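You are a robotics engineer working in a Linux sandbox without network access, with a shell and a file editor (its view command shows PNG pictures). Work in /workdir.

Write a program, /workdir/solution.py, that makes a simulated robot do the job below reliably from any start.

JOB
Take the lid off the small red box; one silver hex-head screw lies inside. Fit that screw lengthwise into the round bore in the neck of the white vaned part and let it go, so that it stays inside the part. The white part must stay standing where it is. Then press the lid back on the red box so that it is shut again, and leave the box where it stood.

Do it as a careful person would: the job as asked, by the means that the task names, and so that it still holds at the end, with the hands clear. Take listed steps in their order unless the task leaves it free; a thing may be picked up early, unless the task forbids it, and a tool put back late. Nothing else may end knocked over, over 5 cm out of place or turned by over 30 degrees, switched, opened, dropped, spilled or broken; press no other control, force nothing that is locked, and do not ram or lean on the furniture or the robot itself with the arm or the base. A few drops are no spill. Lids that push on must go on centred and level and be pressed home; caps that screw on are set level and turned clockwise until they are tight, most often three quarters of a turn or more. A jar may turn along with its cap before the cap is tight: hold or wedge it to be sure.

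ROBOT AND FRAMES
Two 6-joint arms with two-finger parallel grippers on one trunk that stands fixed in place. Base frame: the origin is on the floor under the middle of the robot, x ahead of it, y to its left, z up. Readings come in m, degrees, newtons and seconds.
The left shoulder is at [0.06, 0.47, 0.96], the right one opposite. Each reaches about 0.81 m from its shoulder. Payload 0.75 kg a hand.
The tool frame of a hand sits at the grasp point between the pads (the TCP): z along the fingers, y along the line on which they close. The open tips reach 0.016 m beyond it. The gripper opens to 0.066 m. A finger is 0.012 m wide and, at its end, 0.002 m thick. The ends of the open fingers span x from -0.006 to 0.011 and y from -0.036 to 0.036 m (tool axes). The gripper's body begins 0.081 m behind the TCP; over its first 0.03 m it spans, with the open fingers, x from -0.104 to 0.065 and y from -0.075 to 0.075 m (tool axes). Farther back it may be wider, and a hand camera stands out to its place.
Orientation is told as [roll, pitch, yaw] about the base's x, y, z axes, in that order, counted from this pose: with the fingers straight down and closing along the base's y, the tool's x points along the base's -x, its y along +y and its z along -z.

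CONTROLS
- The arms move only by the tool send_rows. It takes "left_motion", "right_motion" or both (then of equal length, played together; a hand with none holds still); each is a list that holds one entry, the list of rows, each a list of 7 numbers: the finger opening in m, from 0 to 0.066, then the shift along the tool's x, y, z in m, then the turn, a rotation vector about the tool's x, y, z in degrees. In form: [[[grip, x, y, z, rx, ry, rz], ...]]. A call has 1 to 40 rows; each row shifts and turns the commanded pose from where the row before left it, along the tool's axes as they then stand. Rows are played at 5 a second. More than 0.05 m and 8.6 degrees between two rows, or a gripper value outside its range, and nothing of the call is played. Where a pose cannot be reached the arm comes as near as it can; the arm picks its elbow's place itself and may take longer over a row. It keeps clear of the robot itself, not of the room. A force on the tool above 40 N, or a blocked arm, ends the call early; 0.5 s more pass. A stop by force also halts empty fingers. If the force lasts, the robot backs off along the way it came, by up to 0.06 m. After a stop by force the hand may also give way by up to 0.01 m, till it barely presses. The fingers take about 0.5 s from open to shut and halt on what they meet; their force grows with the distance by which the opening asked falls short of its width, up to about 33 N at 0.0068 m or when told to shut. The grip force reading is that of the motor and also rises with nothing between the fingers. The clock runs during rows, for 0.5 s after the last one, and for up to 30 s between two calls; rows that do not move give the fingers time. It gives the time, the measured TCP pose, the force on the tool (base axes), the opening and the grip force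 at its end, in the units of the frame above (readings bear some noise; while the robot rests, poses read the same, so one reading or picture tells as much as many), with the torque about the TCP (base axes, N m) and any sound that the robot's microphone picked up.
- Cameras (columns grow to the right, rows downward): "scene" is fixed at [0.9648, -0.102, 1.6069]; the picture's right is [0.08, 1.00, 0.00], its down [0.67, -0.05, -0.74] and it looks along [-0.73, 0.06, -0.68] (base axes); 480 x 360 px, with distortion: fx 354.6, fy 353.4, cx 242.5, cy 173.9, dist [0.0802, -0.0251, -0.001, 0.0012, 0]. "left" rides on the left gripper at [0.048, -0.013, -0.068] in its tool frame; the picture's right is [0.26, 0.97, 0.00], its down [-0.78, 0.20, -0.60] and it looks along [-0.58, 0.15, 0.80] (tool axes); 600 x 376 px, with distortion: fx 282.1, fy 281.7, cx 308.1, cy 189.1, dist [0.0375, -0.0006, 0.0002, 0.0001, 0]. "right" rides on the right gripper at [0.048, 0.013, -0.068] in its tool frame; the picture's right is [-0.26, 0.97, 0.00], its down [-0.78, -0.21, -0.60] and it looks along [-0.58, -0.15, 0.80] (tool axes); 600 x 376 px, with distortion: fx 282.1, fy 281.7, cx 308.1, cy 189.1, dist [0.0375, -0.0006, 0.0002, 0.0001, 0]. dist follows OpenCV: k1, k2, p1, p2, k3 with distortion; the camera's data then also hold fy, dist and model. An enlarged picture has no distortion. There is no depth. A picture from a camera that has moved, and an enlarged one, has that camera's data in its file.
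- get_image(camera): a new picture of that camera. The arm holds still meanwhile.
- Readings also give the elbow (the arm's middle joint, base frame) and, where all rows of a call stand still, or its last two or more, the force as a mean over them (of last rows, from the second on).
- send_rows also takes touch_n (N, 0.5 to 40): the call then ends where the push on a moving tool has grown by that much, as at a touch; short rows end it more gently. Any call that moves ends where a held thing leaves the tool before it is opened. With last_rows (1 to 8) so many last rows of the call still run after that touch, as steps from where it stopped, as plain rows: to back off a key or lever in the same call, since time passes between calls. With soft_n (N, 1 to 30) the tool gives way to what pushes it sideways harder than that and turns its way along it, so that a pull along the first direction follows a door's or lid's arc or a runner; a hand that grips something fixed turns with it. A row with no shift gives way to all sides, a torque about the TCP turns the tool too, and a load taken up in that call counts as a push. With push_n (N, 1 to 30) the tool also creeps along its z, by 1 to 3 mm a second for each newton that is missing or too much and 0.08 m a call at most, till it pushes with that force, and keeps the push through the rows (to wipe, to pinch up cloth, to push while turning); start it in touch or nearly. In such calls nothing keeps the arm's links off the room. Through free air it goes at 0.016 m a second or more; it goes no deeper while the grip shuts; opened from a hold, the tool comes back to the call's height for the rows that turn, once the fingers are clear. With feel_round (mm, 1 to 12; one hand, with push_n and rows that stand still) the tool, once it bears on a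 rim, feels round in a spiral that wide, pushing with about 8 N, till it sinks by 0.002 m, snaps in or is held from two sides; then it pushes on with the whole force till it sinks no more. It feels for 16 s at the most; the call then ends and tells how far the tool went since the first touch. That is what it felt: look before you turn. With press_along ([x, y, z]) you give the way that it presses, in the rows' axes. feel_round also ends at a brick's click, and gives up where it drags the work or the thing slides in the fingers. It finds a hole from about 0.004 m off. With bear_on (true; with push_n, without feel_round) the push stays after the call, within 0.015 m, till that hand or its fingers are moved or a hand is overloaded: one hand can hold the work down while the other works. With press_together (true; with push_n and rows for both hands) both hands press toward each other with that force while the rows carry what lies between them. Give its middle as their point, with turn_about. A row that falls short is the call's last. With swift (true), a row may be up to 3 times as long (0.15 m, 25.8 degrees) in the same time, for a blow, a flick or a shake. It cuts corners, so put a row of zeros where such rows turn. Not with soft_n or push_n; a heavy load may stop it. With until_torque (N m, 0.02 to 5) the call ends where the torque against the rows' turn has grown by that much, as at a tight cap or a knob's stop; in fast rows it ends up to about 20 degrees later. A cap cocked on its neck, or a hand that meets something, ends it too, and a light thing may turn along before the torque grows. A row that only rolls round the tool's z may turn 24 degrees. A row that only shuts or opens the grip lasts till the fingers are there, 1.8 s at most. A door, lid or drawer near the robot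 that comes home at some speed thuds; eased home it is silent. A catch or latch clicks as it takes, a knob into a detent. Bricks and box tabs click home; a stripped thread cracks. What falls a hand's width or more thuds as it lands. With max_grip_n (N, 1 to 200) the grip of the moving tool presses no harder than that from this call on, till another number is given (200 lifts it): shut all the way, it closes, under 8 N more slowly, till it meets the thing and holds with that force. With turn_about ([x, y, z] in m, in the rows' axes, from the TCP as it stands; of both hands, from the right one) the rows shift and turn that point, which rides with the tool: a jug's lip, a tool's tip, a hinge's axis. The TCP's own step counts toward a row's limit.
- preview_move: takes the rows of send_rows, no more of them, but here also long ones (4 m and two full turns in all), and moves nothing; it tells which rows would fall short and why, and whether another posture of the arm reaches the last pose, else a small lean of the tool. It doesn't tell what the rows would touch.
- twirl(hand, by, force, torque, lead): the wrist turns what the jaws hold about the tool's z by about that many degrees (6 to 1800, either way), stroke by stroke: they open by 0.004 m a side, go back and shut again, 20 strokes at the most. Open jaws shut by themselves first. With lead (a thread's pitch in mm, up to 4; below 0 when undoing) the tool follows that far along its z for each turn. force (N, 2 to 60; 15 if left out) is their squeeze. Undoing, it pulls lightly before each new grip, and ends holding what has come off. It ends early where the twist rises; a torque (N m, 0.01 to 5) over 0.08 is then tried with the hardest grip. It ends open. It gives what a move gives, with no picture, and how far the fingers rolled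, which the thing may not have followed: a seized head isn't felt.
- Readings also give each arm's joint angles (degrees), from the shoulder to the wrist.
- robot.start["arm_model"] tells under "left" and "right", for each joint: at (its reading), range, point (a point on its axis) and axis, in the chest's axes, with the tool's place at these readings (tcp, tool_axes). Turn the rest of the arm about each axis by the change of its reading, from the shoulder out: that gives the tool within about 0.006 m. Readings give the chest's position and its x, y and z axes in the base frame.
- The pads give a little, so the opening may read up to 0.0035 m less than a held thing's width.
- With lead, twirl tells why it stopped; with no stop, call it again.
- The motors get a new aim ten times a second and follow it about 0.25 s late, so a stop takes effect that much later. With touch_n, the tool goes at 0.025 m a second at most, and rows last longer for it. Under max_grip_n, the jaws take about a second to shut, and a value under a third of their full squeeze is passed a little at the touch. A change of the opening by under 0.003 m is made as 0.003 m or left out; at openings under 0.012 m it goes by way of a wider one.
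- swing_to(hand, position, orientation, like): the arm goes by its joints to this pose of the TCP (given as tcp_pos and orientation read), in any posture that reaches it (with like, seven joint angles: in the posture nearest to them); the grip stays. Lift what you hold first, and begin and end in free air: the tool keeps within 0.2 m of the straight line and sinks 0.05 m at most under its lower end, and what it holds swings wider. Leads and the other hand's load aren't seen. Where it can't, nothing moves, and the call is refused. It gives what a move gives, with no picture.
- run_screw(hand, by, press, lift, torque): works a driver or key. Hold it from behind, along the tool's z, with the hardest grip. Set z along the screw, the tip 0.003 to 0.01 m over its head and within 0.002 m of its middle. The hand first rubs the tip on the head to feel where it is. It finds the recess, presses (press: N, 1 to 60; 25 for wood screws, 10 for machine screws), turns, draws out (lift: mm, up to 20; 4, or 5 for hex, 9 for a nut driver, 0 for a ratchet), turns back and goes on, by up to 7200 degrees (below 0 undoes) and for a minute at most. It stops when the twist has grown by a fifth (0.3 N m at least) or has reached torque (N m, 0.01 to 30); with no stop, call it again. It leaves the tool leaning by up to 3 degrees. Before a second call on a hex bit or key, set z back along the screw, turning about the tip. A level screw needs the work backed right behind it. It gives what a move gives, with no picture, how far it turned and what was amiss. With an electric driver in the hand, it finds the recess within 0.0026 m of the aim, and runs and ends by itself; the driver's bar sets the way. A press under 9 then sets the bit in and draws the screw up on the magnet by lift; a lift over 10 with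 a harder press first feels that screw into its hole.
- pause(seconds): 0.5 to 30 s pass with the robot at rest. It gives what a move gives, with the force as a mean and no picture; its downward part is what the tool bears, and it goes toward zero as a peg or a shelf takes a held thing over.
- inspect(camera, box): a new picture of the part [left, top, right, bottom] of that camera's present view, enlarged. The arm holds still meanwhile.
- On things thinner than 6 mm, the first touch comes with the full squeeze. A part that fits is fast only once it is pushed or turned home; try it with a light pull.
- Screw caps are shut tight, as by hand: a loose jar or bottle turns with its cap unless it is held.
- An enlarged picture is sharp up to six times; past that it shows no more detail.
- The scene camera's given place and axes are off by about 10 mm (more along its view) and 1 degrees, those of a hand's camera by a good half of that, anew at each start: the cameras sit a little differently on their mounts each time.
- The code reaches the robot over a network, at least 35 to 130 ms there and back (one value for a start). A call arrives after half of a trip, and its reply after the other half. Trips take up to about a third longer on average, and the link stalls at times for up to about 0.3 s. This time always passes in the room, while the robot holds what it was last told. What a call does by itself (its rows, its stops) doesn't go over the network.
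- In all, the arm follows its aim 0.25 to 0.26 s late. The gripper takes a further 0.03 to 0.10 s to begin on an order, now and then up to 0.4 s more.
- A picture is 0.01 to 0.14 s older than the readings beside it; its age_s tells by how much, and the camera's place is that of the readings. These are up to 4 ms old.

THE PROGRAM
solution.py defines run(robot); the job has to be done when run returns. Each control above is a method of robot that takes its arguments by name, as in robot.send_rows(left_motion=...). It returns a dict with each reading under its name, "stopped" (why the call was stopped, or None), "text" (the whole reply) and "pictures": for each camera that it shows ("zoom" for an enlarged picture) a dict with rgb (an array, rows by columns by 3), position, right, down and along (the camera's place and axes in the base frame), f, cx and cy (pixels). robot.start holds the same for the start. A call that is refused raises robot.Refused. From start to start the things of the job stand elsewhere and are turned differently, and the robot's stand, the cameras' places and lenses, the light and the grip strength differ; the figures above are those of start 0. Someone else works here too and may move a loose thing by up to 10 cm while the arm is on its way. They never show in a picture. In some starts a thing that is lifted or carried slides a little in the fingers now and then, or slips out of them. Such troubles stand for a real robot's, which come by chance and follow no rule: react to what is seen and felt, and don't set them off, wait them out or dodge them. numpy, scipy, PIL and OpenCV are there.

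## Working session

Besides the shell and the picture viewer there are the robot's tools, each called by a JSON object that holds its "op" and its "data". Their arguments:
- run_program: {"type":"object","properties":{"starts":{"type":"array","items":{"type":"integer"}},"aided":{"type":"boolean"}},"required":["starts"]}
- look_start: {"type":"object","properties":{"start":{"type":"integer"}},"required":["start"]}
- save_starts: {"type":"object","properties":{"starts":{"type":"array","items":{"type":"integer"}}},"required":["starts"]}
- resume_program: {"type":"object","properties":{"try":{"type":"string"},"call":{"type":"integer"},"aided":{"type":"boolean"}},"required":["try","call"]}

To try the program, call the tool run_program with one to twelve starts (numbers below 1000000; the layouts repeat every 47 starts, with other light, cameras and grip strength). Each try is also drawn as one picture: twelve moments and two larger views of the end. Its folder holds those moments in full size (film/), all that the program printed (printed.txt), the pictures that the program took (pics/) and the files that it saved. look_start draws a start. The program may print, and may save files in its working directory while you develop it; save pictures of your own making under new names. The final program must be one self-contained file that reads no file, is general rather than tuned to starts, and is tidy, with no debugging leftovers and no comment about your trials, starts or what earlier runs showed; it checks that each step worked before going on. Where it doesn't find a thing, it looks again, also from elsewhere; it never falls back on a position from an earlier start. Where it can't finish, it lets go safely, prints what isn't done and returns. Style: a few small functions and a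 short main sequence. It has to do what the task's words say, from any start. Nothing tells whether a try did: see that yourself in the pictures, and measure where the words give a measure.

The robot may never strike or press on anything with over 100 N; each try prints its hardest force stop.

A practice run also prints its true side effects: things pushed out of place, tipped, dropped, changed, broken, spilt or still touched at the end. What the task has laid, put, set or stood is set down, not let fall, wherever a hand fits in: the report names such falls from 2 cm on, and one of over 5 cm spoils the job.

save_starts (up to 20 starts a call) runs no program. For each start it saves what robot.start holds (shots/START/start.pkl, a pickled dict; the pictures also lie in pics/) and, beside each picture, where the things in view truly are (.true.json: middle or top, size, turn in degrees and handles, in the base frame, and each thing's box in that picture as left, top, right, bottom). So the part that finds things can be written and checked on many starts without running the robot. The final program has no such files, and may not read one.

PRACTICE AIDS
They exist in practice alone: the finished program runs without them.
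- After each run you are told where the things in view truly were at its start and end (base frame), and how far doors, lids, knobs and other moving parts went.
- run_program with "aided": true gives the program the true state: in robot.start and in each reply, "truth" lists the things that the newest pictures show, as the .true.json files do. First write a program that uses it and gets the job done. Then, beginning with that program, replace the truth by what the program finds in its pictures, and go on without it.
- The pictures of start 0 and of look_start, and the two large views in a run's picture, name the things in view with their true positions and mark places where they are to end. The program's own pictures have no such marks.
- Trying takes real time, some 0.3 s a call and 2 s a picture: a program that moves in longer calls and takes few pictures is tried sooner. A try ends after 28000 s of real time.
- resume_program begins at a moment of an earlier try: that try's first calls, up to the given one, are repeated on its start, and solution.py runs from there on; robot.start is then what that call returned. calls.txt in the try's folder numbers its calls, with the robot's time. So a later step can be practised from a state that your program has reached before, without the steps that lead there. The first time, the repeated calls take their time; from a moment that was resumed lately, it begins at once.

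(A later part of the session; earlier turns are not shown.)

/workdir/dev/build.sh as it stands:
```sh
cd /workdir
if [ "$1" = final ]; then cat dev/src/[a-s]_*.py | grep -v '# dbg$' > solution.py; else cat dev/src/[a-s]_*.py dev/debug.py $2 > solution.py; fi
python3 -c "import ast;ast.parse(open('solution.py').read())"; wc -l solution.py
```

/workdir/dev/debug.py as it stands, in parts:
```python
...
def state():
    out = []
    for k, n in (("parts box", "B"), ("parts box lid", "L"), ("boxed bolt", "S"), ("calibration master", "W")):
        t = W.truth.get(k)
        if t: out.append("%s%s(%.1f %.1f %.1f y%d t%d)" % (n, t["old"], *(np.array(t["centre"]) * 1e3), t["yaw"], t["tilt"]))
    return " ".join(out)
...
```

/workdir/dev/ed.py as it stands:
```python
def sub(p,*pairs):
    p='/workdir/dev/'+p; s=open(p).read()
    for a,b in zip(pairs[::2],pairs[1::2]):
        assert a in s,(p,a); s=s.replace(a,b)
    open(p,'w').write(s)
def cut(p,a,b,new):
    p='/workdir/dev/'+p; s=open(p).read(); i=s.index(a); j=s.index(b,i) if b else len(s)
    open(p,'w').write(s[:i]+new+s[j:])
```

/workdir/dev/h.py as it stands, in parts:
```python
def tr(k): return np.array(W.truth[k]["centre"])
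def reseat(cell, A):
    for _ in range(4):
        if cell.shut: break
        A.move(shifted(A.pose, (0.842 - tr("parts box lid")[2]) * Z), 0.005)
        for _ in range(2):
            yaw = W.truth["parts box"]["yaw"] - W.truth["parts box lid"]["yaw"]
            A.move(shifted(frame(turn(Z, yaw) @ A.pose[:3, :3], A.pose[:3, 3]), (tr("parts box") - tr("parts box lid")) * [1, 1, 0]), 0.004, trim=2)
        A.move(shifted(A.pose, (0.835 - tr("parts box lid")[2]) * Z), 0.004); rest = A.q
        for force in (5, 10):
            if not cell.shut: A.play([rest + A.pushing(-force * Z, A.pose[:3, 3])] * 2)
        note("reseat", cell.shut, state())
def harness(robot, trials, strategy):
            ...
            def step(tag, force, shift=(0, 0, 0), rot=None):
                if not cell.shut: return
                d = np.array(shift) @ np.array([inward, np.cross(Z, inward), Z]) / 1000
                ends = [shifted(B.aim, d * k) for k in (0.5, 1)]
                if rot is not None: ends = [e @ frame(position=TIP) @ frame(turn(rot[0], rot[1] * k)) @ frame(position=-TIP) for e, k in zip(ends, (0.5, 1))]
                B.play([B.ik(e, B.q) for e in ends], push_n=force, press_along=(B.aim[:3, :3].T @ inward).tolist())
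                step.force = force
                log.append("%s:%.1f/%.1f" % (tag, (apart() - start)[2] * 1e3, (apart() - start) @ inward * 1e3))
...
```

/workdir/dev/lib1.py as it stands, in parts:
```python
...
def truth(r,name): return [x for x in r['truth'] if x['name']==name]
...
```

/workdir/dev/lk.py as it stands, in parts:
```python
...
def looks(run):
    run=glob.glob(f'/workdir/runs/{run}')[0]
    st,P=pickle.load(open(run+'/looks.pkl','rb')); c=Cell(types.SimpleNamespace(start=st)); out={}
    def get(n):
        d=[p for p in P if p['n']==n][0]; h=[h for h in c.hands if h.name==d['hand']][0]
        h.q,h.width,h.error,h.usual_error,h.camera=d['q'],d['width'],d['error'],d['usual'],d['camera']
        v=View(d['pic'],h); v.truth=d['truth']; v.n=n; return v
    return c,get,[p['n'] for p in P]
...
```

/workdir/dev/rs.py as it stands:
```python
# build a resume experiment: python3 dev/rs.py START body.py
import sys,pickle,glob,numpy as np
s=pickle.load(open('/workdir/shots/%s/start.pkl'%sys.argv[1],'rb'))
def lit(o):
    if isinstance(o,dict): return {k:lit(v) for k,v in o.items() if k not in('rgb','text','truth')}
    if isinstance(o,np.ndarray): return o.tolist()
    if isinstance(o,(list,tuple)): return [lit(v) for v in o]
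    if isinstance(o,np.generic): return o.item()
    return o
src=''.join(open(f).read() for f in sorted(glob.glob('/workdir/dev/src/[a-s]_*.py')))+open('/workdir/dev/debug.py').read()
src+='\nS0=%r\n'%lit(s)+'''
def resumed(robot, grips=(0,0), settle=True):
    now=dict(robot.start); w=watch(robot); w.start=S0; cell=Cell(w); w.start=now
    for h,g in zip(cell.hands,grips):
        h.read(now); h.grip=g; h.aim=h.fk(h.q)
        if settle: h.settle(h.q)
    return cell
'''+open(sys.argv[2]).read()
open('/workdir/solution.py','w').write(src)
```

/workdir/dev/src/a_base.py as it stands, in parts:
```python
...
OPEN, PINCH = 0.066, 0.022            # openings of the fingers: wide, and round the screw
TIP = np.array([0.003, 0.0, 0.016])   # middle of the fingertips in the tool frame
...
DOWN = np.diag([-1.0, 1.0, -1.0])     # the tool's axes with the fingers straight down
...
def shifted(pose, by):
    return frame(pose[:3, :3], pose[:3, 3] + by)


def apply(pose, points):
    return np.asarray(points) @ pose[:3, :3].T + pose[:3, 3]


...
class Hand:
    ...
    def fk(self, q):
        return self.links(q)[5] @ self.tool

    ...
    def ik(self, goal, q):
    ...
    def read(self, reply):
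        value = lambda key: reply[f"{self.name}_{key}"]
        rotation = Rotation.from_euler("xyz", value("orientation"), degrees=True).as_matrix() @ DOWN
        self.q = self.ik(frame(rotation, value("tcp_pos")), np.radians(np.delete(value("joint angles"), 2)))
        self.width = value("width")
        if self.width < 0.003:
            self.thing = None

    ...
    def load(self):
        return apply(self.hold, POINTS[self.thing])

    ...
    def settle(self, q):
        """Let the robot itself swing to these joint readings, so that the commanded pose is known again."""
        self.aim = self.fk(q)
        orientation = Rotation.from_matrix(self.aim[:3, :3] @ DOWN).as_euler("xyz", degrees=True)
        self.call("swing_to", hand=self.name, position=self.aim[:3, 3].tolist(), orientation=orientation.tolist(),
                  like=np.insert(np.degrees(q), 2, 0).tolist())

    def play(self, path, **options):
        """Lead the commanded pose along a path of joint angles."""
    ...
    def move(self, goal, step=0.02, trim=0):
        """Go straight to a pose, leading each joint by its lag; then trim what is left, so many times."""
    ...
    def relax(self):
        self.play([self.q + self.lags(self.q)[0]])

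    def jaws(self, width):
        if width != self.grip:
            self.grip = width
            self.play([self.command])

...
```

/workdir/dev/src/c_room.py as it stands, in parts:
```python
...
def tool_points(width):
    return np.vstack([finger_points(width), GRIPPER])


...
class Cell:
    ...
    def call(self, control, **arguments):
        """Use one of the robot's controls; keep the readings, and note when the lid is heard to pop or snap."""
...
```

{"op": "resume_program", "data": {"try": "099_start4", "call": 302, "aided": true}}

```text
start 4: the program ran to its end; ended at 473 s after 22 calls; force stops 0; side effects: red box/cap is still touched; picture: runs/100_start4/film.png
truly, at the start (base frame, m): parts box middle [0.43, -0.064, 0.802], turned -90.0 degrees; calibration master middle [0.486, 0.24, 0.86], turned 27.0 degrees; parts box lid middle [0.43, -0.064, 0.835], turned -90.0 degrees; wing nut middle [0.37, 0.286, 0.79], turned -90.0 degrees; data plug middle [0.6, 0.326, 1.226], turned -120.0 degrees; swirler casting middle [0.61, -0.085, 0.86], turned 170.0 degrees; green data cable middle [0.604, 0.391, 1.241]
truly, at the end (base frame, m): parts box middle [0.43, -0.063, 0.803], turned -90.0 degrees; calibration master middle [0.486, 0.24, 0.86], turned 27.0 degrees; parts box lid middle [0.43, -0.063, 0.836], turned -89.0 degrees; swirler casting middle [0.61, -0.085, 0.86], turned 170.0 degrees; swirler casting middle [0.62, 0.055, 0.86], turned -170.0 degrees; wing nut middle [0.37, 0.286, 0.79], turned -90.0 degrees; blue component rack middle [0.785, -0.135, 0.83], turned -90.0 degrees
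851. ] [ -0.8 -15.6   2.1] B([443. -78. 803.] y-91 t0) L([443. -78. 836.] y-91 t0) []
5 l [450.4  -4.5 844.4] [ 7.9  1.8 -2.3] r [448.4 -81.9 850.2] [ -1.1 -14.2   1.7] B([442. -78. 803.] y-91 t1) L([442. -78. 836.] y-90 t1) []
6 l [449.5  -4.  843.9] [ 9.4  1.4 -3.7] r [447.3 -81.2 850.2] [ -2.5 -14.8   2.5] B([441. -77. 803.] y-91 t0) L([441. -77. 836.] y-90 t0) []
7 l [448.6  -3.1 843.4] [11.1 -2.3 -4. ] r [446.7 -80.4 850.1] [ -2.4 -13.    3.9] B([440. -77. 802.] y-91 t0) L([440. -77. 835.] y-90 t0) []
8 l [448.   -2.7 843.1] [11.2 -3.9 -4.7] r [445.9 -79.9 849.8] [ -3.  -13.6   3.5] B([440. -76. 802.] y-91 t0) L([440. -76. 835.] y-90 t0) []
9 l [446.4  -1.1 843.1] [10.6 -4.8 -4.4] r [444.4 -78.3 849.9] [ -2.4 -12.3   3.8] B([438. -74. 802.] y-91 t0) L([438. -74. 835.] y-90 t0) []
10 l [445.5  -0.1 843.1] [10.9 -5.  -4.8] r [443.5 -77.4 850. ] [ -2.3 -10.7   3.7] B([437. -73. 802.] y-90 t0) L([437. -73. 835.] y-90 t0) []
11 l [444.7   0.9 843.1] [11.  -5.8 -5.1] r [443.  -76.7 850.1] [ -3.6 -10.8   3.4] B([437. -73. 802.] y-90 t0) L([437. -73. 835.] y-90 t0) []
12 l [443.5   1.9 843.1] [10.2 -6.1 -5.2] r [441.9 -75.4 850. ] [ -2.6 -11.    3.2] B([436. -71. 802.] y-90 t0) L([436. -72. 835.] y-90 t0) []
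13 l [442.2   3.  841.1] [ 8.1 -4.2 -5.7] r [441.  -74.  850.1] [-1.9 -7.8  4.3] B([435. -70. 803.] y-90 t0) L([435. -70. 835.] y-90 t0) []
14 l [440.4   4.8 839.8] [11.4 -8.5 -6.5] r [440.  -72.5 850.2] [-2.9 -9.2  3.7] B([434. -68. 803.] y-90 t0) L([434. -69. 836.] y-90 t0) []
15 l [439.5   6.3 839.5] [ 9.2 -8.  -6.4] r [439.  -71.3 850.3] [-2.3 -6.8  4.5] B([433. -67. 803.] y-90 t0) L([433. -67. 836.] y-90 t0) []
16 l [439.3   7.2 840. ] [  9.1 -10.5  -7.6] r [438.4 -70.5 850.6] [-1.8 -6.7  4.1] B([432. -66. 803.] y-90 t0) L([432. -66. 836.] y-90 t0) []
17 l [439.3   8.3 839.7] [  9.7 -10.7  -7.5] r [437.9 -70.  850.5] [-2.7 -6.2  3.2] B([432. -66. 803.] y-90 t0) L([432. -66. 836.] y-90 t1) []
18 l [438.   10.6 838.5] [10.7 -9.7 -7.8] r [437.4 -68.7 850.5] [-2.3 -4.9  3.2] B([431. -64. 803.] y-90 t1) L([431. -65. 836.] y-90 t1) []
19 l [437.4  12.8 836.6] [ 10.1 -10.2  -7.9] r [436.8 -68.2 850.7] [-2.6 -5.3  2.9] B([431. -64. 803.] y-90 t1) L([431. -64. 836.] y-89 t1) []
20 l [437.6  14.8 835.9] [ 10.4 -10.3  -8.8] r [436.5 -67.8 850.7] [-2.2 -4.5  3. ] B([430. -63. 803.] y-90 t1) L([430. -64. 836.] y-89 t1) []
21 l [437.8  16.5 835.6] [ 10.5 -10.3  -8.8] r [436.3 -67.4 850.6] [-1.9 -4.   2.5] B([430. -63. 803.] y-90 t1) L([430. -63. 836.] y-89 t1) []
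```

```bash
cd /workdir; for d in runs/06[6-9]* runs/0[7-9][0-9]_*; do n=$(grep -c "pry from" $d/printed.txt); [ $n -gt 0 ] && echo "$(basename $d) $(awk '/pry from/{printf "| "} /  pry [0-9]/{printf "%s ", $3} /heard: pop/{printf "POP "} /heard: snap/{printf "snap "}' $d/printed.txt)"; done
```

```text
092_start1 | 4 POP 6 snap 
092_start6 | POP 4 
095_start0 | POP 4 
095_start2 | POP 4 
095_start3 | 4 6 POP 7 
095_start4 | 4 6 7 8 8 8 9 9 10 10 11 12 | 4 6 7 8 8 8 9 9 10 10 11 12 | 4 6 7 8 8 8 9 9 10 10 11 12 | 4 6 POP 7 snap 
095_start5 | 4 6 POP 7 
095_start6 | 4 POP 6 
```

```bash
cd /workdir; for d in runs/092_start1 runs/092_start6 runs/095_start[0-6]; do echo $d; grep -E "plan |  pry |heard: pop|located box" $d/printed.txt | awk '/plan /{p=1} p{print} /heard: pop/{getline; print; exit}' | cut -c1-170 | awk 'NR<=14 || /pop|from|pry (4|6|7) /'; done
```

```text
runs/092_start1
 45 plan right [-0.  0.] -1 [ 59.7  38.3 104.8  -6.  -25.2  64.1]
 47   located box right [-1.9  1.4] -0.5 [ 0.  -0.1 -0.   0.5  0.2 -0. ] ('off', array([ 1. , -1.8]))
 62   located box left [3.9 1.3] 1.1 [0.1 0.  0.1 0.2 0.1 0.3] ('off', array([ 3.8, -2.9]))
 68   pry from [-0.1 57.  34.4] B(355.0 -111.0 806.0 y-89 t0) L(355.0 -111.0 839.0 y-89 t0) W(433.0 131.0 860.0 y160 t0)
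 69   pry 4 rel [ 0.2 -0.3 -0.2] A [ 1.1 -0.8  0.4] B(357.0 -112.0 806.0 y-89 t0) L(357.0 -112.0 839.0 y-89 t0) W(433.0 131.0 860.0 y160 t0)
   TEXT 70 heard: pop
 70   pry 6 rel [ 0.7 -9.  -1.3] A [0.3 2.  4. ] B(357.0 -118.0 802.0 y-88 t0) L(356.0 -109.0 843.0 y-89 t1) W(433.0 131.0 860.0 y160 t0)
runs/092_start6
 46 plan left [0. 0.] 0 [ 28.3  40.2 100.7 -87.8 -50.9 105.6]
 48 plan left [0. 0.] 0 [ 28.3  40.2 100.7 -87.8 -50.9 105.6]
 50   located box left [ 4.  -0.5] -0.6 [ 0.   0.1 -0.1 -0.4 -0.3  0.1] ('off', array([9.9, 2.9]))
 60   located box right [-5.2  0.3] 0.1 [-0.  -0.2  0.4 -0.2 -0.1  1.4] ('off', array([4.6, 4.2]))
 66   pry from [ -0.7 -55.6  34.7] B(434.0 -18.0 805.0 y-89 t1) L(434.0 -18.0 838.0 y-89 t1) W(444.0 205.0 860.0 y-124 t0)
   TEXT 67 heard: pop
 67   pry 4 rel [-3.6 11.3 -7.5] A [-2.6 -5.5  7.5] B(434.0 -12.0 802.0 y-90 t0) L(431.0 -24.0 846.0 y-90 t0) W(444.0 205.0 860.0 y-124 t0)
runs/095_start0
 44 plan left [ 38.6  45.9  87.8 -86.1 -43.2 114.8]
 46   located box left [-16.9  -1.4] 1.4 [-0.2  0.   0.2  3.1  1.7  0. ] ('off', array([-16. ,  -2.3]))
 56   located box right [14.2  3.8] -1.1 [ 0.   0.4  0.   0.2 -0.5 -0.1] ('off', array([-2.8,  4.5]))
 62   pry from [ -0.2 -57.   34.9] B(434.0 77.0 806.0 y-90 t1) L(434.0 76.0 839.0 y-90 t1) W(367.0 327.0 860.0 y79 t0)
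   TEXT 63 heard: pop
 63   pry 4 rel [0.7 3.6 1.2] A [-0.1 -0.3  2.8] B(433.0 80.0 802.0 y-88 t0) L(434.0 76.0 841.0 y-90 t1) W(367.0 327.0 
runs/095_start2
 46 plan left [ 41.2  50.2  78.4  89.7  41.6 -57.8]
 50   located box left [-0.9 -1.6] 0.5 [-0.   0.1  0.   0.5 -0.2 -0. ] ('off', array([ 5.1, -3.3]))
 59   located box right [-15.6   2.6] -0.8 [-0.2  0.7  0.6  0.4 -2.5  0.7] ('off', array([-9.4, -0.8]))
 64   pry from [ -0.4 -56.6  33.7] B(432.0 117.0 805.0 y-90 t1) L(433.0 117.0 838.0 y-90 t1) W(466.0 252.0 860.0 y-6 t0)
   TEXT 65 heard: pop
 65   pry 4 rel [-0.4  0.5  2.7] A [2.6 2.1 1.8] B(435.0 119.0 802.0 y-90 t0) L(435.0 119.0 839.0 y-90 t1) W(466.0 252.
runs/095_start3
 62 plan right [ 64.4  58.4  60.9 -88.5  19.3 134.1]
 66   located box right [5.7 4.2] 0.0 [0.1 0.  0.1 0.5 0.2 0.1] ('off', array([ 3.1, -7.2]))
 78   located box left [ 2.4 -0.9] -0.1 [-0.  -0.3  0.3  0.4  1.8 -0. ] ('off', array([ -0.6, -10.1]))
 84   pry from [-0.9 57.  35.8] B(464.0 -198.0 806.0 y-69 t1) L(463.0 -197.0 839.0 y-69 t1) W(512.0 6.0 860.0 y-34 t0)
 85   pry 4 rel [-0.2 -0.5  0.1] A [ 1.2 -1.7  0.7] B(465.0 -199.0 807.0 y-69 t1) L(465.0 -199.0 840.0 y-69 t1) W(512.0 6.
 86   pry 6 rel [-0.2 -0.5  0.7] A [ 2.2 -3.3  1.2] B(466.0 -201.0 807.0 y-69 t1) L(466.0 -201.0 840.0 y-69 t1) W(512.0 6.
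   TEXT 87 heard: pop
 87   pry 7 rel [ 0.1 -1.7  1.4] A [ 3.1 -3.9  1.6] B(468.0 -205.0 803.0 y-72 t1) L(466.0 -201.0 841.0 y-70 t1) W(512.0 6.
runs/095_start4
 44 plan right [ 42.1  40.6  99.3 -60.5 -32.9  74.4]
 46   located box right [-3.6  1.2] -0.2 [-0.1 -0.2  0.   0.9  0.3 -0. ] ('off', array([-2.3,  4.6]))
 58   located box left [3.9 2.5] -0.4 [-0.   0.1  0.1 -0.2  0.6 -0.1] ('off', array([1.6, 3. ]))
 64   pry from [ 1.5 56.6 36.5] B(433.0 -64.0 809.0 y-90 t0) L(433.0 -64.0 842.0 y-90 t0) W(486.0 240.0 860.0 y27 t0)
 65   pry 4 rel [-2.1 -0.3 -1.8] A [ 1.1 -0.4  1.6] B(434.0 -64.0 811.0 y-90 t0) L(434.0 -64.0 844.0 y-90 t0) W(486.0 240.
 66   pry 6 rel [-1.2 -0.4  1.1] A [ 3.8 -3.1  2.2] B(437.0 -67.0 811.0 y-90 t1) L(437.0 -67.0 844.0 y-90 t1) W(486.0 240.
 67   pry 7 rel [ 0.1 -0.2  4.8] A [ 6.8 -5.9  2.4] B(440.0 -70.0 812.0 y-91 t1) L(440.0 -70.0 845.0 y-91 t1) W(486.0 240.
 68   pry 8 rel [ 0.6 -0.6  5.5] A [ 7.5 -6.8  2.7] B(441.0 -71.0 812.0 y-91 t1) L(441.0 -71.0 845.0 y-91 t1) W(486.0 240.
 69   pry 8 rel [ 0.7 -0.4  5.9] A [ 8.  -7.3  2.9] B(442.0 -72.0 812.0 y-91 t1) L(441.0 -71.0 845.0 y-91 t1) W(486.0 240.
 70   pry 8 rel [ 0.8 -0.2  6.2] A [ 8.6 -7.8  3.2] B(442.0 -72.0 812.0 y-91 t1) L(442.0 -72.0 845.0 y-91 t1) W(486.0 240.
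 71   pry 9 rel [ 1.  -0.5  6.8] A [ 9.7 -8.9  3.3] B(443.0 -73.0 813.0 y-91 t1) L(443.0 -73.0 845.0 y-91 t1) W(486.0 240.
 72   pry 9 rel [ 1.  -0.6  7. ] A [10.1 -9.3  3.6] B(444.0 -74.0 813.0 y-91 t1) L(443.0 -73.0 846.0 y-91 t1) W(486.0 240.
 73   pry 10 rel [ 1.1 -0.6  7. ] A [10.6 -9.8  3.9] B(444.0 -74.0 813.0 y-91 t1) L(444.0 -74.0 846.0 y-91 t1) W(486.0 240.
 74   pry 10 rel [ 1.1 -0.5  7. ] A [ 11.4 -10.5   4.1] B(445.0 -75.0 813.0 y-91 t1) L(444.0 -74.0 846.0 y-91 t1) W(486.0 240.
109   pry from [-0.3 57.3 34.3] B(435.0 -59.0 808.0 y-90 t0) L(435.0 -59.0 841.0 y-90 t0) W(486.0 240.0 860.0 y27 t0)
110   pry 4 rel [-1.6  0.2 -1.1] A [ 0.7 -0.6  1.1] B(436.0 -60.0 809.0 y-90 t0) L(436.0 -60.0 842.0 y-90 t0) W(486.0 240.
111   pry 6 rel [-0.6 -0.2  0.7] A [ 2.9 -3.   1.9] B(438.0 -63.0 809.0 y-91 t1) L(438.0 -62.0 842.0 y-91 t1) W(486.0 240.
112   pry 7 rel [-0.3 -0.3  3.2] A [ 5.2 -5.9  2.3] B(441.0 -66.0 810.0 y-91 t1) L(441.0 -65.0 843.0 y-91 t1) W(486.0 240.
154   pry from [-0.9 57.1 34.5] B(437.0 -58.0 806.0 y-90 t0) L(437.0 -58.0 839.0 y-90 t0) W(486.0 240.0 860.0 y27 t0)
155   pry 4 rel [-2.6 -0.1 -1.7] A [ 1.4 -0.8  1.6] B(439.0 -59.0 807.0 y-90 t0) L(439.0 -59.0 840.0 y-90 t0) W(486.0 240.
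156   pry 6 rel [-2.7 -0.3  0.1] A [ 4.4 -2.9  1.7] B(442.0 -61.0 807.0 y-91 t1) L(442.0 -61.0 840.0 y-91 t1) W(486.0 240.
157   pry 7 rel [-1.  -0.5  4.6] A [ 7.8 -6.1  2.1] B(445.0 -65.0 808.0 y-91 t1) L(445.0 -64.0 841.0 y-91 t1) W(486.0 240.
199   pry from [-0.  57.5 33.1] B(440.0 -57.0 805.0 y-90 t0) L(440.0 -57.0 837.0 y-90 t0) W(486.0 240.0 860.0 y27 t0)
200   pry 4 rel [ 0.9 -0.3  1.7] A [ 1.9 -1.8  0.6] B(442.0 -59.0 805.0 y-90 t1) L(442.0 -58.0 838.0 y-90 t1) W(486.0 240.
201   pry 6 rel [ 2.  -0.3  5.1] A [ 4.9 -4.2  1.3] B(445.0 -61.0 806.0 y-91 t1) L(445.0 -61.0 839.0 y-91 t1) W(486.0 240.
   TEXT 202 heard: pop
202   pry 7 rel [ 2.2 -2.   5.7] A [ 7.1 -6.3  3.8] B(447.0 -65.0 802.0 y-91 t0) L(447.0 -63.0 841.0 y-91 t1) W(486.0 240.
runs/095_start5
 46 plan left [ 41.9  53.3  71.8  85.4  42.3 -52.6]
 51 plan left [ 41.9  53.3  71.8  85.4  42.3 -52.6]
 55   located box left [-2.6 -0.7] 0.4 [-0.  -0.1  0.   0.8  0.3 -0. ] ('off', array([6.8, 8.3]))
 65   located box right [-0.7 -1. ] -0.5 [-0.1 -0.1  0.3 -0.  -0.   0.5] ('off', array([5.1, 9.3]))
 71   pry from [ -0.8 -57.5  32.5] B(432.0 119.0 807.0 y-90 t1) L(432.0 119.0 840.0 y-90 t1) W(420.0 259.0 860.0 y60 t0)
 72   pry 4 rel [-1.9 -0.2 -0.4] A [0.5 1.1 0.6] B(433.0 120.0 808.0 y-90 t1) L(433.0 120.0 840.0 y-90 t1) W(420.0 259.
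 73   pry 6 rel [-0.1 -0.5  6.3] A [3.3 4.9 0.9] B(436.0 124.0 808.0 y-89 t1) L(436.0 123.0 841.0 y-89 t1) W(420.0 259.
   TEXT 74 heard: pop
 74   pry 7 rel [ 1.6 -0.3 10.3] A [6.  7.7 3.1] B(438.0 125.0 802.0 y-89 t0) L(439.0 126.0 843.0 y-89 t1) W(420.0 259.
runs/095_start6
 47 plan left [ 28.2  40.2 100.5 -88.  -51.  105.8]
 51   located box left [2.5 0. ] -0.7 [ 0.1  0.1 -0.  -0.4 -0.2  0.1] ('off', array([8.8, 3.6]))
 61   located box right [-3.9 -2.1] -0.6 [-0.  -0.3  0.3 -0.2 -0.2  1.8] ('off', array([6.9, 4.5]))
 67   pry from [  0.9 -56.4  34.5] B(433.0 -20.0 805.0 y-90 t1) L(433.0 -21.0 838.0 y-90 t1) W(405.0 125.0 860.0 y-126 t0)
 68   pry 4 rel [-2.7 -0.1 -0.8] A [1.3 1.3 0.9] B(434.0 -19.0 806.0 y-90 t1) L(434.0 -20.0 839.0 y-90 t1) W(405.0 125.
   TEXT 69 heard: pop
 69   pry 6 rel [-2.9  1.7 -1. ] A [3.1 2.5 2.5] B(436.0 -16.0 805.0 y-91 t2) L(436.0 -18.0 840.0 y-90 t1) W(405.0 125.
```

```bash
cd /workdir; cat > dev/x2.py <<'EOF'
def run(robot):
    r = robot.start; S = dict(r); P0 = {h: np.array(r[h + "_tcp_pos"]) for h in ("left", "right")}
    inward = np.array(INWARD, float)
    def go(tag, hand, d, n=2, **k):
        R = Rotation.from_euler("xyz", S[hand + "_orientation"], degrees=True).as_matrix() @ DOWN
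        if "push_n" in k: k["press_along"] = (R.T @ inward).tolist()
        v = np.array(d) @ np.array([inward, np.cross(Z, inward), Z]) / 1000
        r = robot.send_rows(**{hand + "_motion": [[[0, *(R.T @ v / n).tolist(), 0, 0, 0]] * n]}, **k); S.update(r)
        T = {t["name"]: t for t in r.get("truth", [])}
        s = " ".join("%s(%d t%d)" % (n, T[k]["centre"][2] * 1e3 + .5, T[k]["tilt"]) for k, n in (("parts box", "B"), ("parts box lid", "L")) if k in T)
        f = lambda h: (np.array(S[h + "_tcp_pos"]) - P0[h]) @ np.array([inward, np.cross(Z, inward), Z]).T * 1e3
        print(tag, "B", f(B), "A", f(A), s, *re.findall("heard:.*", r["text"]), r["stopped"] or "")
        if "pop" in r["text"]: raise SystemExit
    try: body_(go)
    except SystemExit: pass
EOF
mk(){ cat dev/x2.py > dev/t.py; printf 'A, B, INWARD = "left", "right", (0, 1, 0)\ndef body_(go):\n%s\n' "$1" >> dev/t.py; bash dev/build.sh dbg dev/t.py; }; declare -f mk > dev/mk2.sh
mk '    go("back", B, (-8, 0, 0)); go("down", B, (0, 0, -14)); go("in", B, (7, 0, 0))
    for f in (4, 4, 6, 6, 8, 8, 10, 12): go(f, B, (0, 0, 0.01), push_n=f)'
```

```text
1427 solution.py
```

{"op": "resume_program", "data": {"try": "095_start0", "call": 62, "aided": true}}

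```text
start 0: the program ran to its end; ended at 186 s after 3 calls; force stops 0; side effects: red box/cap is still touched; picture: runs/101_start0/film.png
truly, at the start (base frame, m): parts box middle [0.43, 0.073, 0.802], turned -90.0 degrees; calibration master middle [0.367, 0.327, 0.86], turned 79.0 degrees; parts box lid middle [0.43, 0.073, 0.835], turned -90.0 degrees; wing nut middle [0.37, 0.423, 0.79], turned -90.0 degrees
truly, at the end (base frame, m): parts box middle [0.435, 0.078, 0.802], turned -89.0 degrees; boxed bolt middle [0.434, 0.096, 0.793], turned -89.0 degrees; calibration master middle [0.367, 0.327, 0.86], turned 79.0 degrees; parts box lid middle [0.435, 0.077, 0.842], turned -90.0 degrees; swirler casting middle [0.62, 0.055, 0.86], turned -170.0 degrees; swirler casting middle [0.61, -0.085, 0.86], turned 170.0 degrees; wing nut middle [0.37, 0.423, 0.79], turned -90.0 degrees; blue component rack middle [0.785, -0.135, 0.83], turned -90.0 degrees
back B [-2.4  3.   2.2] A [-1.8  1.6  1.2] B(807 t1) L(840 t1) 
down B [-1.6  0.   4.5] A [-1.7  1.2  1.9] B(808 t1) L(841 t1) 
in B [ 1.8 -3.8  8.6] A [ 0.7 -1.2  2.9] B(802 t0) L(842 t1) heard: pop
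```

```bash
cd /workdir; . dev/mk2.sh; mk '    for f in (1, 1, 2, 3, 4, 4, 6, 6, 8, 8, 10, 12): go(f, B, (0, 0, 0.01), push_n=f)'
```

```text
1426 solution.py
```

{"op": "resume_program", "data": {"try": "095_start0", "call": 62, "aided": true}}

```text
start 0: the program ran to its end; ended at 186 s after 3 calls; force stops 0; side effects: red box/cap is still touched; picture: runs/102_start0/film.png
truly, at the start (base frame, m): parts box middle [0.43, 0.073, 0.802], turned -90.0 degrees; calibration master middle [0.367, 0.327, 0.86], turned 79.0 degrees; parts box lid middle [0.43, 0.073, 0.835], turned -90.0 degrees; wing nut middle [0.37, 0.423, 0.79], turned -90.0 degrees
truly, at the end (base frame, m): parts box middle [0.435, 0.081, 0.802], turned -89.0 degrees; boxed bolt middle [0.435, 0.098, 0.793], turned -90.0 degrees; calibration master middle [0.367, 0.327, 0.86], turned 79.0 degrees; parts box lid middle [0.434, 0.075, 0.846], turned -90.0 degrees; swirler casting middle [0.62, 0.055, 0.86], turned -170.0 degrees; swirler casting middle [0.61, -0.085, 0.86], turned 170.0 degrees; wing nut middle [0.37, 0.423, 0.79], turned -90.0 degrees; blue component rack middle [0.785, -0.135, 0.83], turned -90.0 degrees
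1 B [ 0.6 -0.7  1.1] A [ 0.6 -0.3  0.9] B(807 t1) L(840 t1) 
1 B [ 0.9 -1.   1.5] A [ 0.8 -0.7  1.4] B(808 t1) L(840 t1) 
2 B [4.4 0.1 4.5] A [-1.5 -0.1  6.7] B(802 t0) L(846 t1) heard: pop
```

View /workdir/runs/101_start0/film.png

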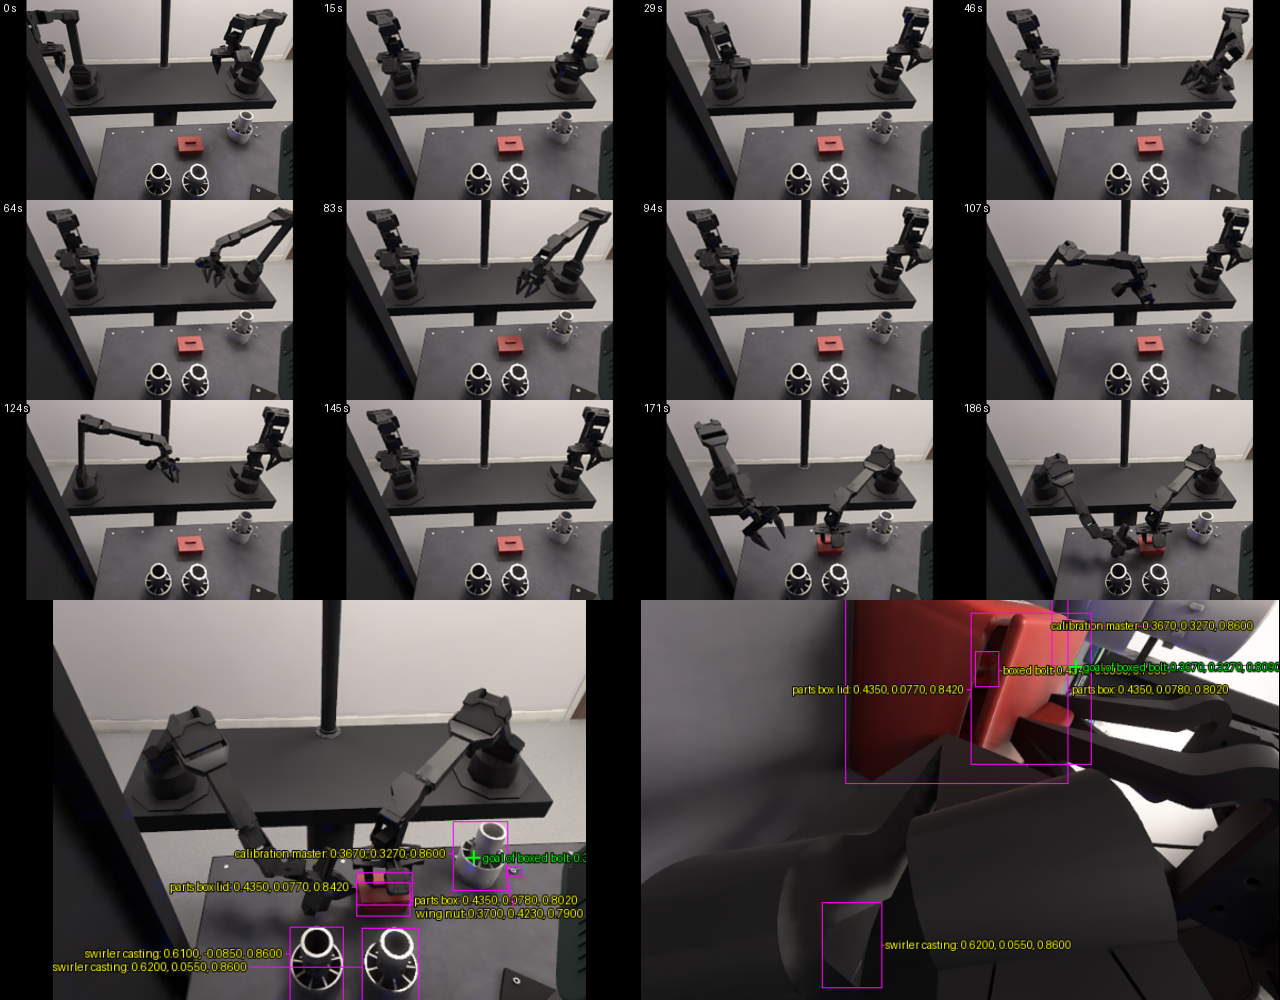

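```bash
cd /workdir; sed -n 55,66p runs/095_start0/calls.txt; awk '/plan left/{p=1} p' runs/095_start0/printed.txt | head -16 | cut -c1-220; tail -5 runs/101_start0/calls.txt
```

```text
55 176.3 s send_rows
56 176.4 s get_image
57 177.5 s send_rows
58 178.9 s send_rows
59 179.7 s send_rows
60 181.0 s send_rows
61 181.8 s send_rows
62 182.7 s send_rows
63 183.7 s send_rows
64 183.7 s get_image
65 184.8 s send_rows
66 186.4 s send_rows
 44 plan left [ 38.6  45.9  87.8 -86.1 -43.2 114.8]
 44     route left 2
 46   located box left [-16.9  -1.4] 1.4 [-0.2  0.   0.2  3.1  1.7  0. ] ('off', array([-16. ,  -2.3]))
 51   at handle left [ 0.6 -0.8  2.6]
 53   gripped lid 0.0488 B(431.0 70.0 803.0 y-90 t0) L(431.0 70.0 835.0 y-90 t0) W(367.0 327.0 860.0 y79 t0)
 53     route right 3
 56   located box right [14.2  3.8] -1.1 [ 0.   0.4  0.   0.2 -0.5 -0.1] ('off', array([-2.8,  4.5]))
 62   pry from [ -0.2 -57.   34.9] B(434.0 77.0 806.0 y-90 t1) L(434.0 76.0 839.0 y-90 t1) W(367.0 327.0 860.0 y79 t0)
   TEXT 63 heard: pop
 63   pry 4 rel [0.7 3.6 1.2] A [-0.1 -0.3  2.8] B(433.0 80.0 802.0 y-88 t0) L(434.0 76.0 841.0 y-90 t1) W(367.0 327.0 
 67   lifted B(433.0 80.0 802.0 y-88 t0) L(430.0 72.0 866.0 y-90 t0) S(433.0 98.0 793.0 y-90 t0) W(367.0 327.0 860.0 y79 t0)
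 67     route right 3
 71 held lid [-3.7 -0.3  1.4] [ 1.8 -2.4  1.7] [0.3 0.9 8.9]
take_lid_off: the left hand has no clear way
 71      B(433.0 80.0 802.0 y-88 t0) L(431.0 71.0 873.0 y-90 t1) S(433.0 98.0 793.0 y-90 t0) W(367.0 327.0 860.0 y79 t0)
 75 held lid [-2.7 -0.2  0.8] [ 0.3 -2.7  0.1] [0.6 2.1 9.7]
61 181.8 s send_rows
62 182.7 s send_rows
63 183.6 s send_rows
64 184.6 s send_rows
65 185.6 s send_rows
```

```bash
cd /workdir; cat > dev/t.py <<'EOF'
def run(robot):
    cell = resumed(robot, (0, 0), False); A, B = cell.hands
    B.error = np.radians(ERR)
    def show(tag):
        P = B.pose; pts = apply(P, tool_points(0)); i = pts[:, 2].argmin()
        print(tag, "tip", apply(P, TIP) * 1e3, "lowest", pts[i] * 1e3, tool_points(0)[i] * 1e3, "q", np.degrees(B.q), np.array(W.last["right_contact_force"]), np.array(W.last["right_wrist_torque"]) * 10, state()[:60])
    W.last = robot.start; show("start")
    def go(d):
        R = B.fk(B.q)[:3, :3]
        W.last = cell.call("send_rows", right_motion=[[[0, *(R.T @ np.array(d) / 2000).tolist(), 0, 0, 0]] * 2]); show(d)
    for d in [(0, -8, 0)] * 4 + [(0, 0, -4)] * 5 + [(0, 0, 10)] * 2: go(d)
EOF
python3 - <<'EOF'
import pickle,numpy as np
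st,P=pickle.load(open('/workdir/runs/095_start0/looks.pkl','rb'))
d=[p for p in P if p['n']==64][0] if any(p['n']==64 for p in P) else [p for p in P if p['n']==56][0]
e=np.degrees(d['usual'])+np.array([0,.4,0,.2,-.5,-.1]); print(d['n'],d['hand'],e)
open('/workdir/dev/t.py','a').write('ERR=%r\n'%e.tolist())
EOF
python3 dev/rs.py 0 dev/t.py
```

```text
56 right [-2.03979     0.15266787 -0.2766955   3.52723975  3.26154689  0.44411308]
```

{"op": "resume_program", "data": {"try": "095_start0", "call": 62, "aided": true}}

```text
start 0: the program ran to its end; ended at 194 s after 11 calls; force stops 0; side effects: red box/cap is still touched; picture: runs/103_start0/film.png
truly, at the start (base frame, m): parts box middle [0.43, 0.073, 0.802], turned -90.0 degrees; calibration master middle [0.367, 0.327, 0.86], turned 79.0 degrees; parts box lid middle [0.43, 0.073, 0.835], turned -90.0 degrees; wing nut middle [0.37, 0.423, 0.79], turned -90.0 degrees
truly, at the end (base frame, m): parts box middle [0.432, 0.069, 0.813], turned -90.0 degrees; calibration master middle [0.367, 0.327, 0.86], turned 79.0 degrees; parts box lid middle [0.432, 0.07, 0.846], turned -90.0 degrees; swirler casting middle [0.62, 0.055, 0.86], turned -170.0 degrees; swirler casting middle [0.61, -0.085, 0.86], turned 170.0 degrees; wing nut middle [0.37, 0.423, 0.79], turned -90.0 degrees; blue component rack middle [0.785, -0.135, 0.83], turned -90.0 degrees
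.4 -2.8 -8.1] [-2.3 -1.8 -2.3] B(434.0 77.0 806.0 y-90 t1) L(434.0 76.0 839.0 y-90 t1) W(36
(0, -8, 0) tip [425.8  14.8 817.9] lowest [ 448.6 -100.   795.8] [ 20. -75. -75.] q [ 40.8  45.2  88.8 -89.7 -46.8 113.7] [ 12.5  11.4 -10. ] [-2.9 -2.3 -2.5] B(432.0 75.0 807.0 y-90 t1) L(432.0 74.0 840.0 y-90 t1) W(36
(0, -8, 0) tip [423.3   9.5 816.9] lowest [ 446.5 -105.2  794.8] [ 20. -75. -75.] q [ 40.4  44.7  90.3 -89.  -47.2 112.2] [ 12.2  12.6 -10.9] [-3.3 -2.  -2.3] B(432.0 72.0 810.0 y-90 t0) L(431.0 71.0 843.0 y-90 t0) W(36
(0, -8, 0) tip [423.7   0.6 816.4] lowest [ 447.  -114.1  794.2] [ 20. -75. -75.] q [ 39.5  44.1  91.8 -88.8 -48.  111. ] [ 12.3  11.2 -11.3] [-2.9 -2.1 -2.2] B(432.0 71.0 810.0 y-90 t0) L(432.0 71.0 843.0 y-90 t0) W(36
(0, -8, 0) tip [423.5  -6.1 816.3] lowest [ 446.6 -120.9  794.3] [ 20. -75. -75.] q [ 38.9  43.5  93.1 -88.6 -48.3 110.1] [ 12.5  11.  -10.5] [-3.7 -2.  -2.2] B(432.0 71.0 811.0 y-90 t0) L(432.0 71.0 844.0 y-90 t0) W(36
(0, 0, -4) tip [423.7  -6.3 817.2] lowest [ 447.  -121.   794.9] [ 20. -75. -75.] q [ 38.9  43.3  93.2 -88.2 -48.4 109.5] [ 9.2  7.7 -7.1] [-2.9 -2.1 -1.8] B(432.0 71.0 811.0 y-90 t0) L(432.0 71.0 844.0 y-90 t0) W(36
(0, 0, -4) tip [424.3  -6.5 817.9] lowest [ 447.8 -121.1  795.2] [ 20. -75. -75.] q [ 38.8  43.3  93.3 -87.8 -48.5 108.8] [ 7.1  5.9 -4.4] [-2.4 -1.5 -1. ] B(432.0 70.0 812.0 y-90 t0) L(432.0 70.0 845.0 y-90 t0) W(36
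(0, 0, -4) tip [424.6  -6.4 818.2] lowest [ 448.  -121.   795.5] [ 20. -75. -75.] q [ 38.8  43.3  93.3 -87.8 -48.5 108.7] [-3.9 -1.4 -0.4] [-2.7 -2.  -1.6] B(432.0 70.0 812.0 y-90 t0) L(432.0 70.0 845.0 y-90 t0) W(36
(0, 0, -4) tip [425.3  -5.4 819.7] lowest [ 449.1 -119.8  796.5] [ 20. -75. -75.] q [ 38.8  43.3  93.2 -87.3 -48.6 108.1] [-10.3  -7.    5.3] [-3.2 -1.8 -1.5] B(432.0 70.0 812.0 y-90 t0) L(432.0 70.0 845.0 y-90 t0) W(36
(0, 0, -4) tip [425.9  -5.4 818. ] lowest [ 449.7 -119.8  794.7] [ 20. -75. -75.] q [ 38.8  43.6  93.2 -86.9 -48.6 107.4] [-10.8  -8.3   7.3] [-3.3 -1.7 -1.6] B(432.0 70.0 813.0 y-90 t1) L(432.0 70.0 846.0 y-90 t1) W(36
(0, 0, 10) tip [425.2  -6.  817.1] lowest [ 448.4 -120.5  794.1] [ 20. -75. -75.] q [ 38.8  43.6  93.1 -87.4 -48.5 108.5] [-0.6  1.3 -2.6] [-1.  -0.9 -3.2] B(432.0 70.0 813.0 y-90 t1) L(432.0 70.0 846.0 y-90 t1) W(36
(0, 0, 10) tip [423.8  -6.9 817.9] lowest [ 446.9 -121.6  795.5] [ 20. -75. -75.] q [ 38.8  43.3  93.2 -88.5 -48.5 109.9] [ 10.3  11.4 -11.4] [-1.  -1.  -2.9] B(432.0 69.0 813.0 y-90 t1) L(432.0 70.0 846.0 y-90 t1) W(36
```

```bash
cd /workdir; cut -c1-230 runs/103_start0/printed.txt
```

```text
start tip [428.4  17.  815.1] lowest [450.3 -98.1 793.5] [ 20. -75. -75.] q [ 40.9  45.8  87.9 -90.  -46.3 114.5] [ 1.4 -2.8 -8.1] [-2.3 -1.8 -2.3] B(434.0 77.0 806.0 y-90 t1) L(434.0 76.0 839.0 y-90 t1) W(36
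(0, -8, 0) tip [425.8  14.8 817.9] lowest [ 448.6 -100.   795.8] [ 20. -75. -75.] q [ 40.8  45.2  88.8 -89.7 -46.8 113.7] [ 12.5  11.4 -10. ] [-2.9 -2.3 -2.5] B(432.0 75.0 807.0 y-90 t1) L(432.0 74.0 840.0 y-90 t1) W(36
(0, -8, 0) tip [423.3   9.5 816.9] lowest [ 446.5 -105.2  794.8] [ 20. -75. -75.] q [ 40.4  44.7  90.3 -89.  -47.2 112.2] [ 12.2  12.6 -10.9] [-3.3 -2.  -2.3] B(432.0 72.0 810.0 y-90 t0) L(431.0 71.0 843.0 y-90 t0) W(36
(0, -8, 0) tip [423.7   0.6 816.4] lowest [ 447.  -114.1  794.2] [ 20. -75. -75.] q [ 39.5  44.1  91.8 -88.8 -48.  111. ] [ 12.3  11.2 -11.3] [-2.9 -2.1 -2.2] B(432.0 71.0 810.0 y-90 t0) L(432.0 71.0 843.0 y-90 t0) W(36
(0, -8, 0) tip [423.5  -6.1 816.3] lowest [ 446.6 -120.9  794.3] [ 20. -75. -75.] q [ 38.9  43.5  93.1 -88.6 -48.3 110.1] [ 12.5  11.  -10.5] [-3.7 -2.  -2.2] B(432.0 71.0 811.0 y-90 t0) L(432.0 71.0 844.0 y-90 t0) W(36
(0, 0, -4) tip [423.7  -6.3 817.2] lowest [ 447.  -121.   794.9] [ 20. -75. -75.] q [ 38.9  43.3  93.2 -88.2 -48.4 109.5] [ 9.2  7.7 -7.1] [-2.9 -2.1 -1.8] B(432.0 71.0 811.0 y-90 t0) L(432.0 71.0 844.0 y-90 t0) W(36
(0, 0, -4) tip [424.3  -6.5 817.9] lowest [ 447.8 -121.1  795.2] [ 20. -75. -75.] q [ 38.8  43.3  93.3 -87.8 -48.5 108.8] [ 7.1  5.9 -4.4] [-2.4 -1.5 -1. ] B(432.0 70.0 812.0 y-90 t0) L(432.0 70.0 845.0 y-90 t0) W(36
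(0, 0, -4) tip [424.6  -6.4 818.2] lowest [ 448.  -121.   795.5] [ 20. -75. -75.] q [ 38.8  43.3  93.3 -87.8 -48.5 108.7] [-3.9 -1.4 -0.4] [-2.7 -2.  -1.6] B(432.0 70.0 812.0 y-90 t0) L(432.0 70.0 845.0 y-90 t0) W(36
(0, 0, -4) tip [425.3  -5.4 819.7] lowest [ 449.1 -119.8  796.5] [ 20. -75. -75.] q [ 38.8  43.3  93.2 -87.3 -48.6 108.1] [-10.3  -7.    5.3] [-3.2 -1.8 -1.5] B(432.0 70.0 812.0 y-90 t0) L(432.0 70.0 845.0 y-90 t0) W(36
(0, 0, -4) tip [425.9  -5.4 818. ] lowest [ 449.7 -119.8  794.7] [ 20. -75. -75.] q [ 38.8  43.6  93.2 -86.9 -48.6 107.4] [-10.8  -8.3   7.3] [-3.3 -1.7 -1.6] B(432.0 70.0 813.0 y-90 t1) L(432.0 70.0 846.0 y-90 t1) W(36
(0, 0, 10) tip [425.2  -6.  817.1] lowest [ 448.4 -120.5  794.1] [ 20. -75. -75.] q [ 38.8  43.6  93.1 -87.4 -48.5 108.5] [-0.6  1.3 -2.6] [-1.  -0.9 -3.2] B(432.0 70.0 813.0 y-90 t1) L(432.0 70.0 846.0 y-90 t1) W(36
(0, 0, 10) tip [423.8  -6.9 817.9] lowest [ 446.9 -121.6  795.5] [ 20. -75. -75.] q [ 38.8  43.3  93.2 -88.5 -48.5 109.9] [ 10.3  11.4 -11.4] [-1.  -1.  -2.9] B(432.0 69.0 813.0 y-90 t1) L(432.0 70.0 846.0 y-90 t1) W(36
```

```bash
cd /workdir; cat > dev/t1.py <<'EOF'
def strategy(cell, A, B, step, N, log):
    for f in (min(N, 5), N, N): step("p", f, (0, 0, 0.01))
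    a0, b0, z0 = A.pose, B.pose, tr("parts box")[2]
    try:
        for i in range(8):
            if not cell.shut: break
            A.play([A.ik(shifted(A.aim, 0.004 * k * Z), A.q) for k in (0.5, 1)])
            log.append("a%.1f/b%.1f/z%.0f/t%d" % ((A.pose - a0)[2, 3] * 1e3, (B.pose - b0)[2, 3] * 1e3, (tr("parts box")[2] - z0) * 1e3, W.truth["parts box"]["tilt"]))
            if (A.pose - a0)[2, 3] > 0.012: break
    finally:
        cell.regrip = True
def run(robot):
    harness(robot, [(62, 35, 0, h, N) for h, N in product((0.028, 0.036), (4, 6, 8, 10, 13, 16, 7, 11))], strategy)
EOF
python3 - <<'EOF'
exec(open('/workdir/dev/ed.py').read())
sub('h.py','''        reseat(cell, A)
''','''        if W.truth["parts box lid"]["tilt"] > 2 and cell.shut:
            A.settle(A.q); A.move(shifted(base, (tr("parts box") - t0) * [1, 1, 0]), 0.005, trim=1); A.jaws(OPEN)
            A.move(shifted(base, (tr("parts box") - t0) * [1, 1, 0]), 0.005, trim=1); A.relax(); A.jaws(0)
        reseat(cell, A)
''')
EOF
cat dev/h.py dev/t1.py > dev/t.py; bash dev/build.sh dbg dev/t.py
```

```text
1478 solution.py
```

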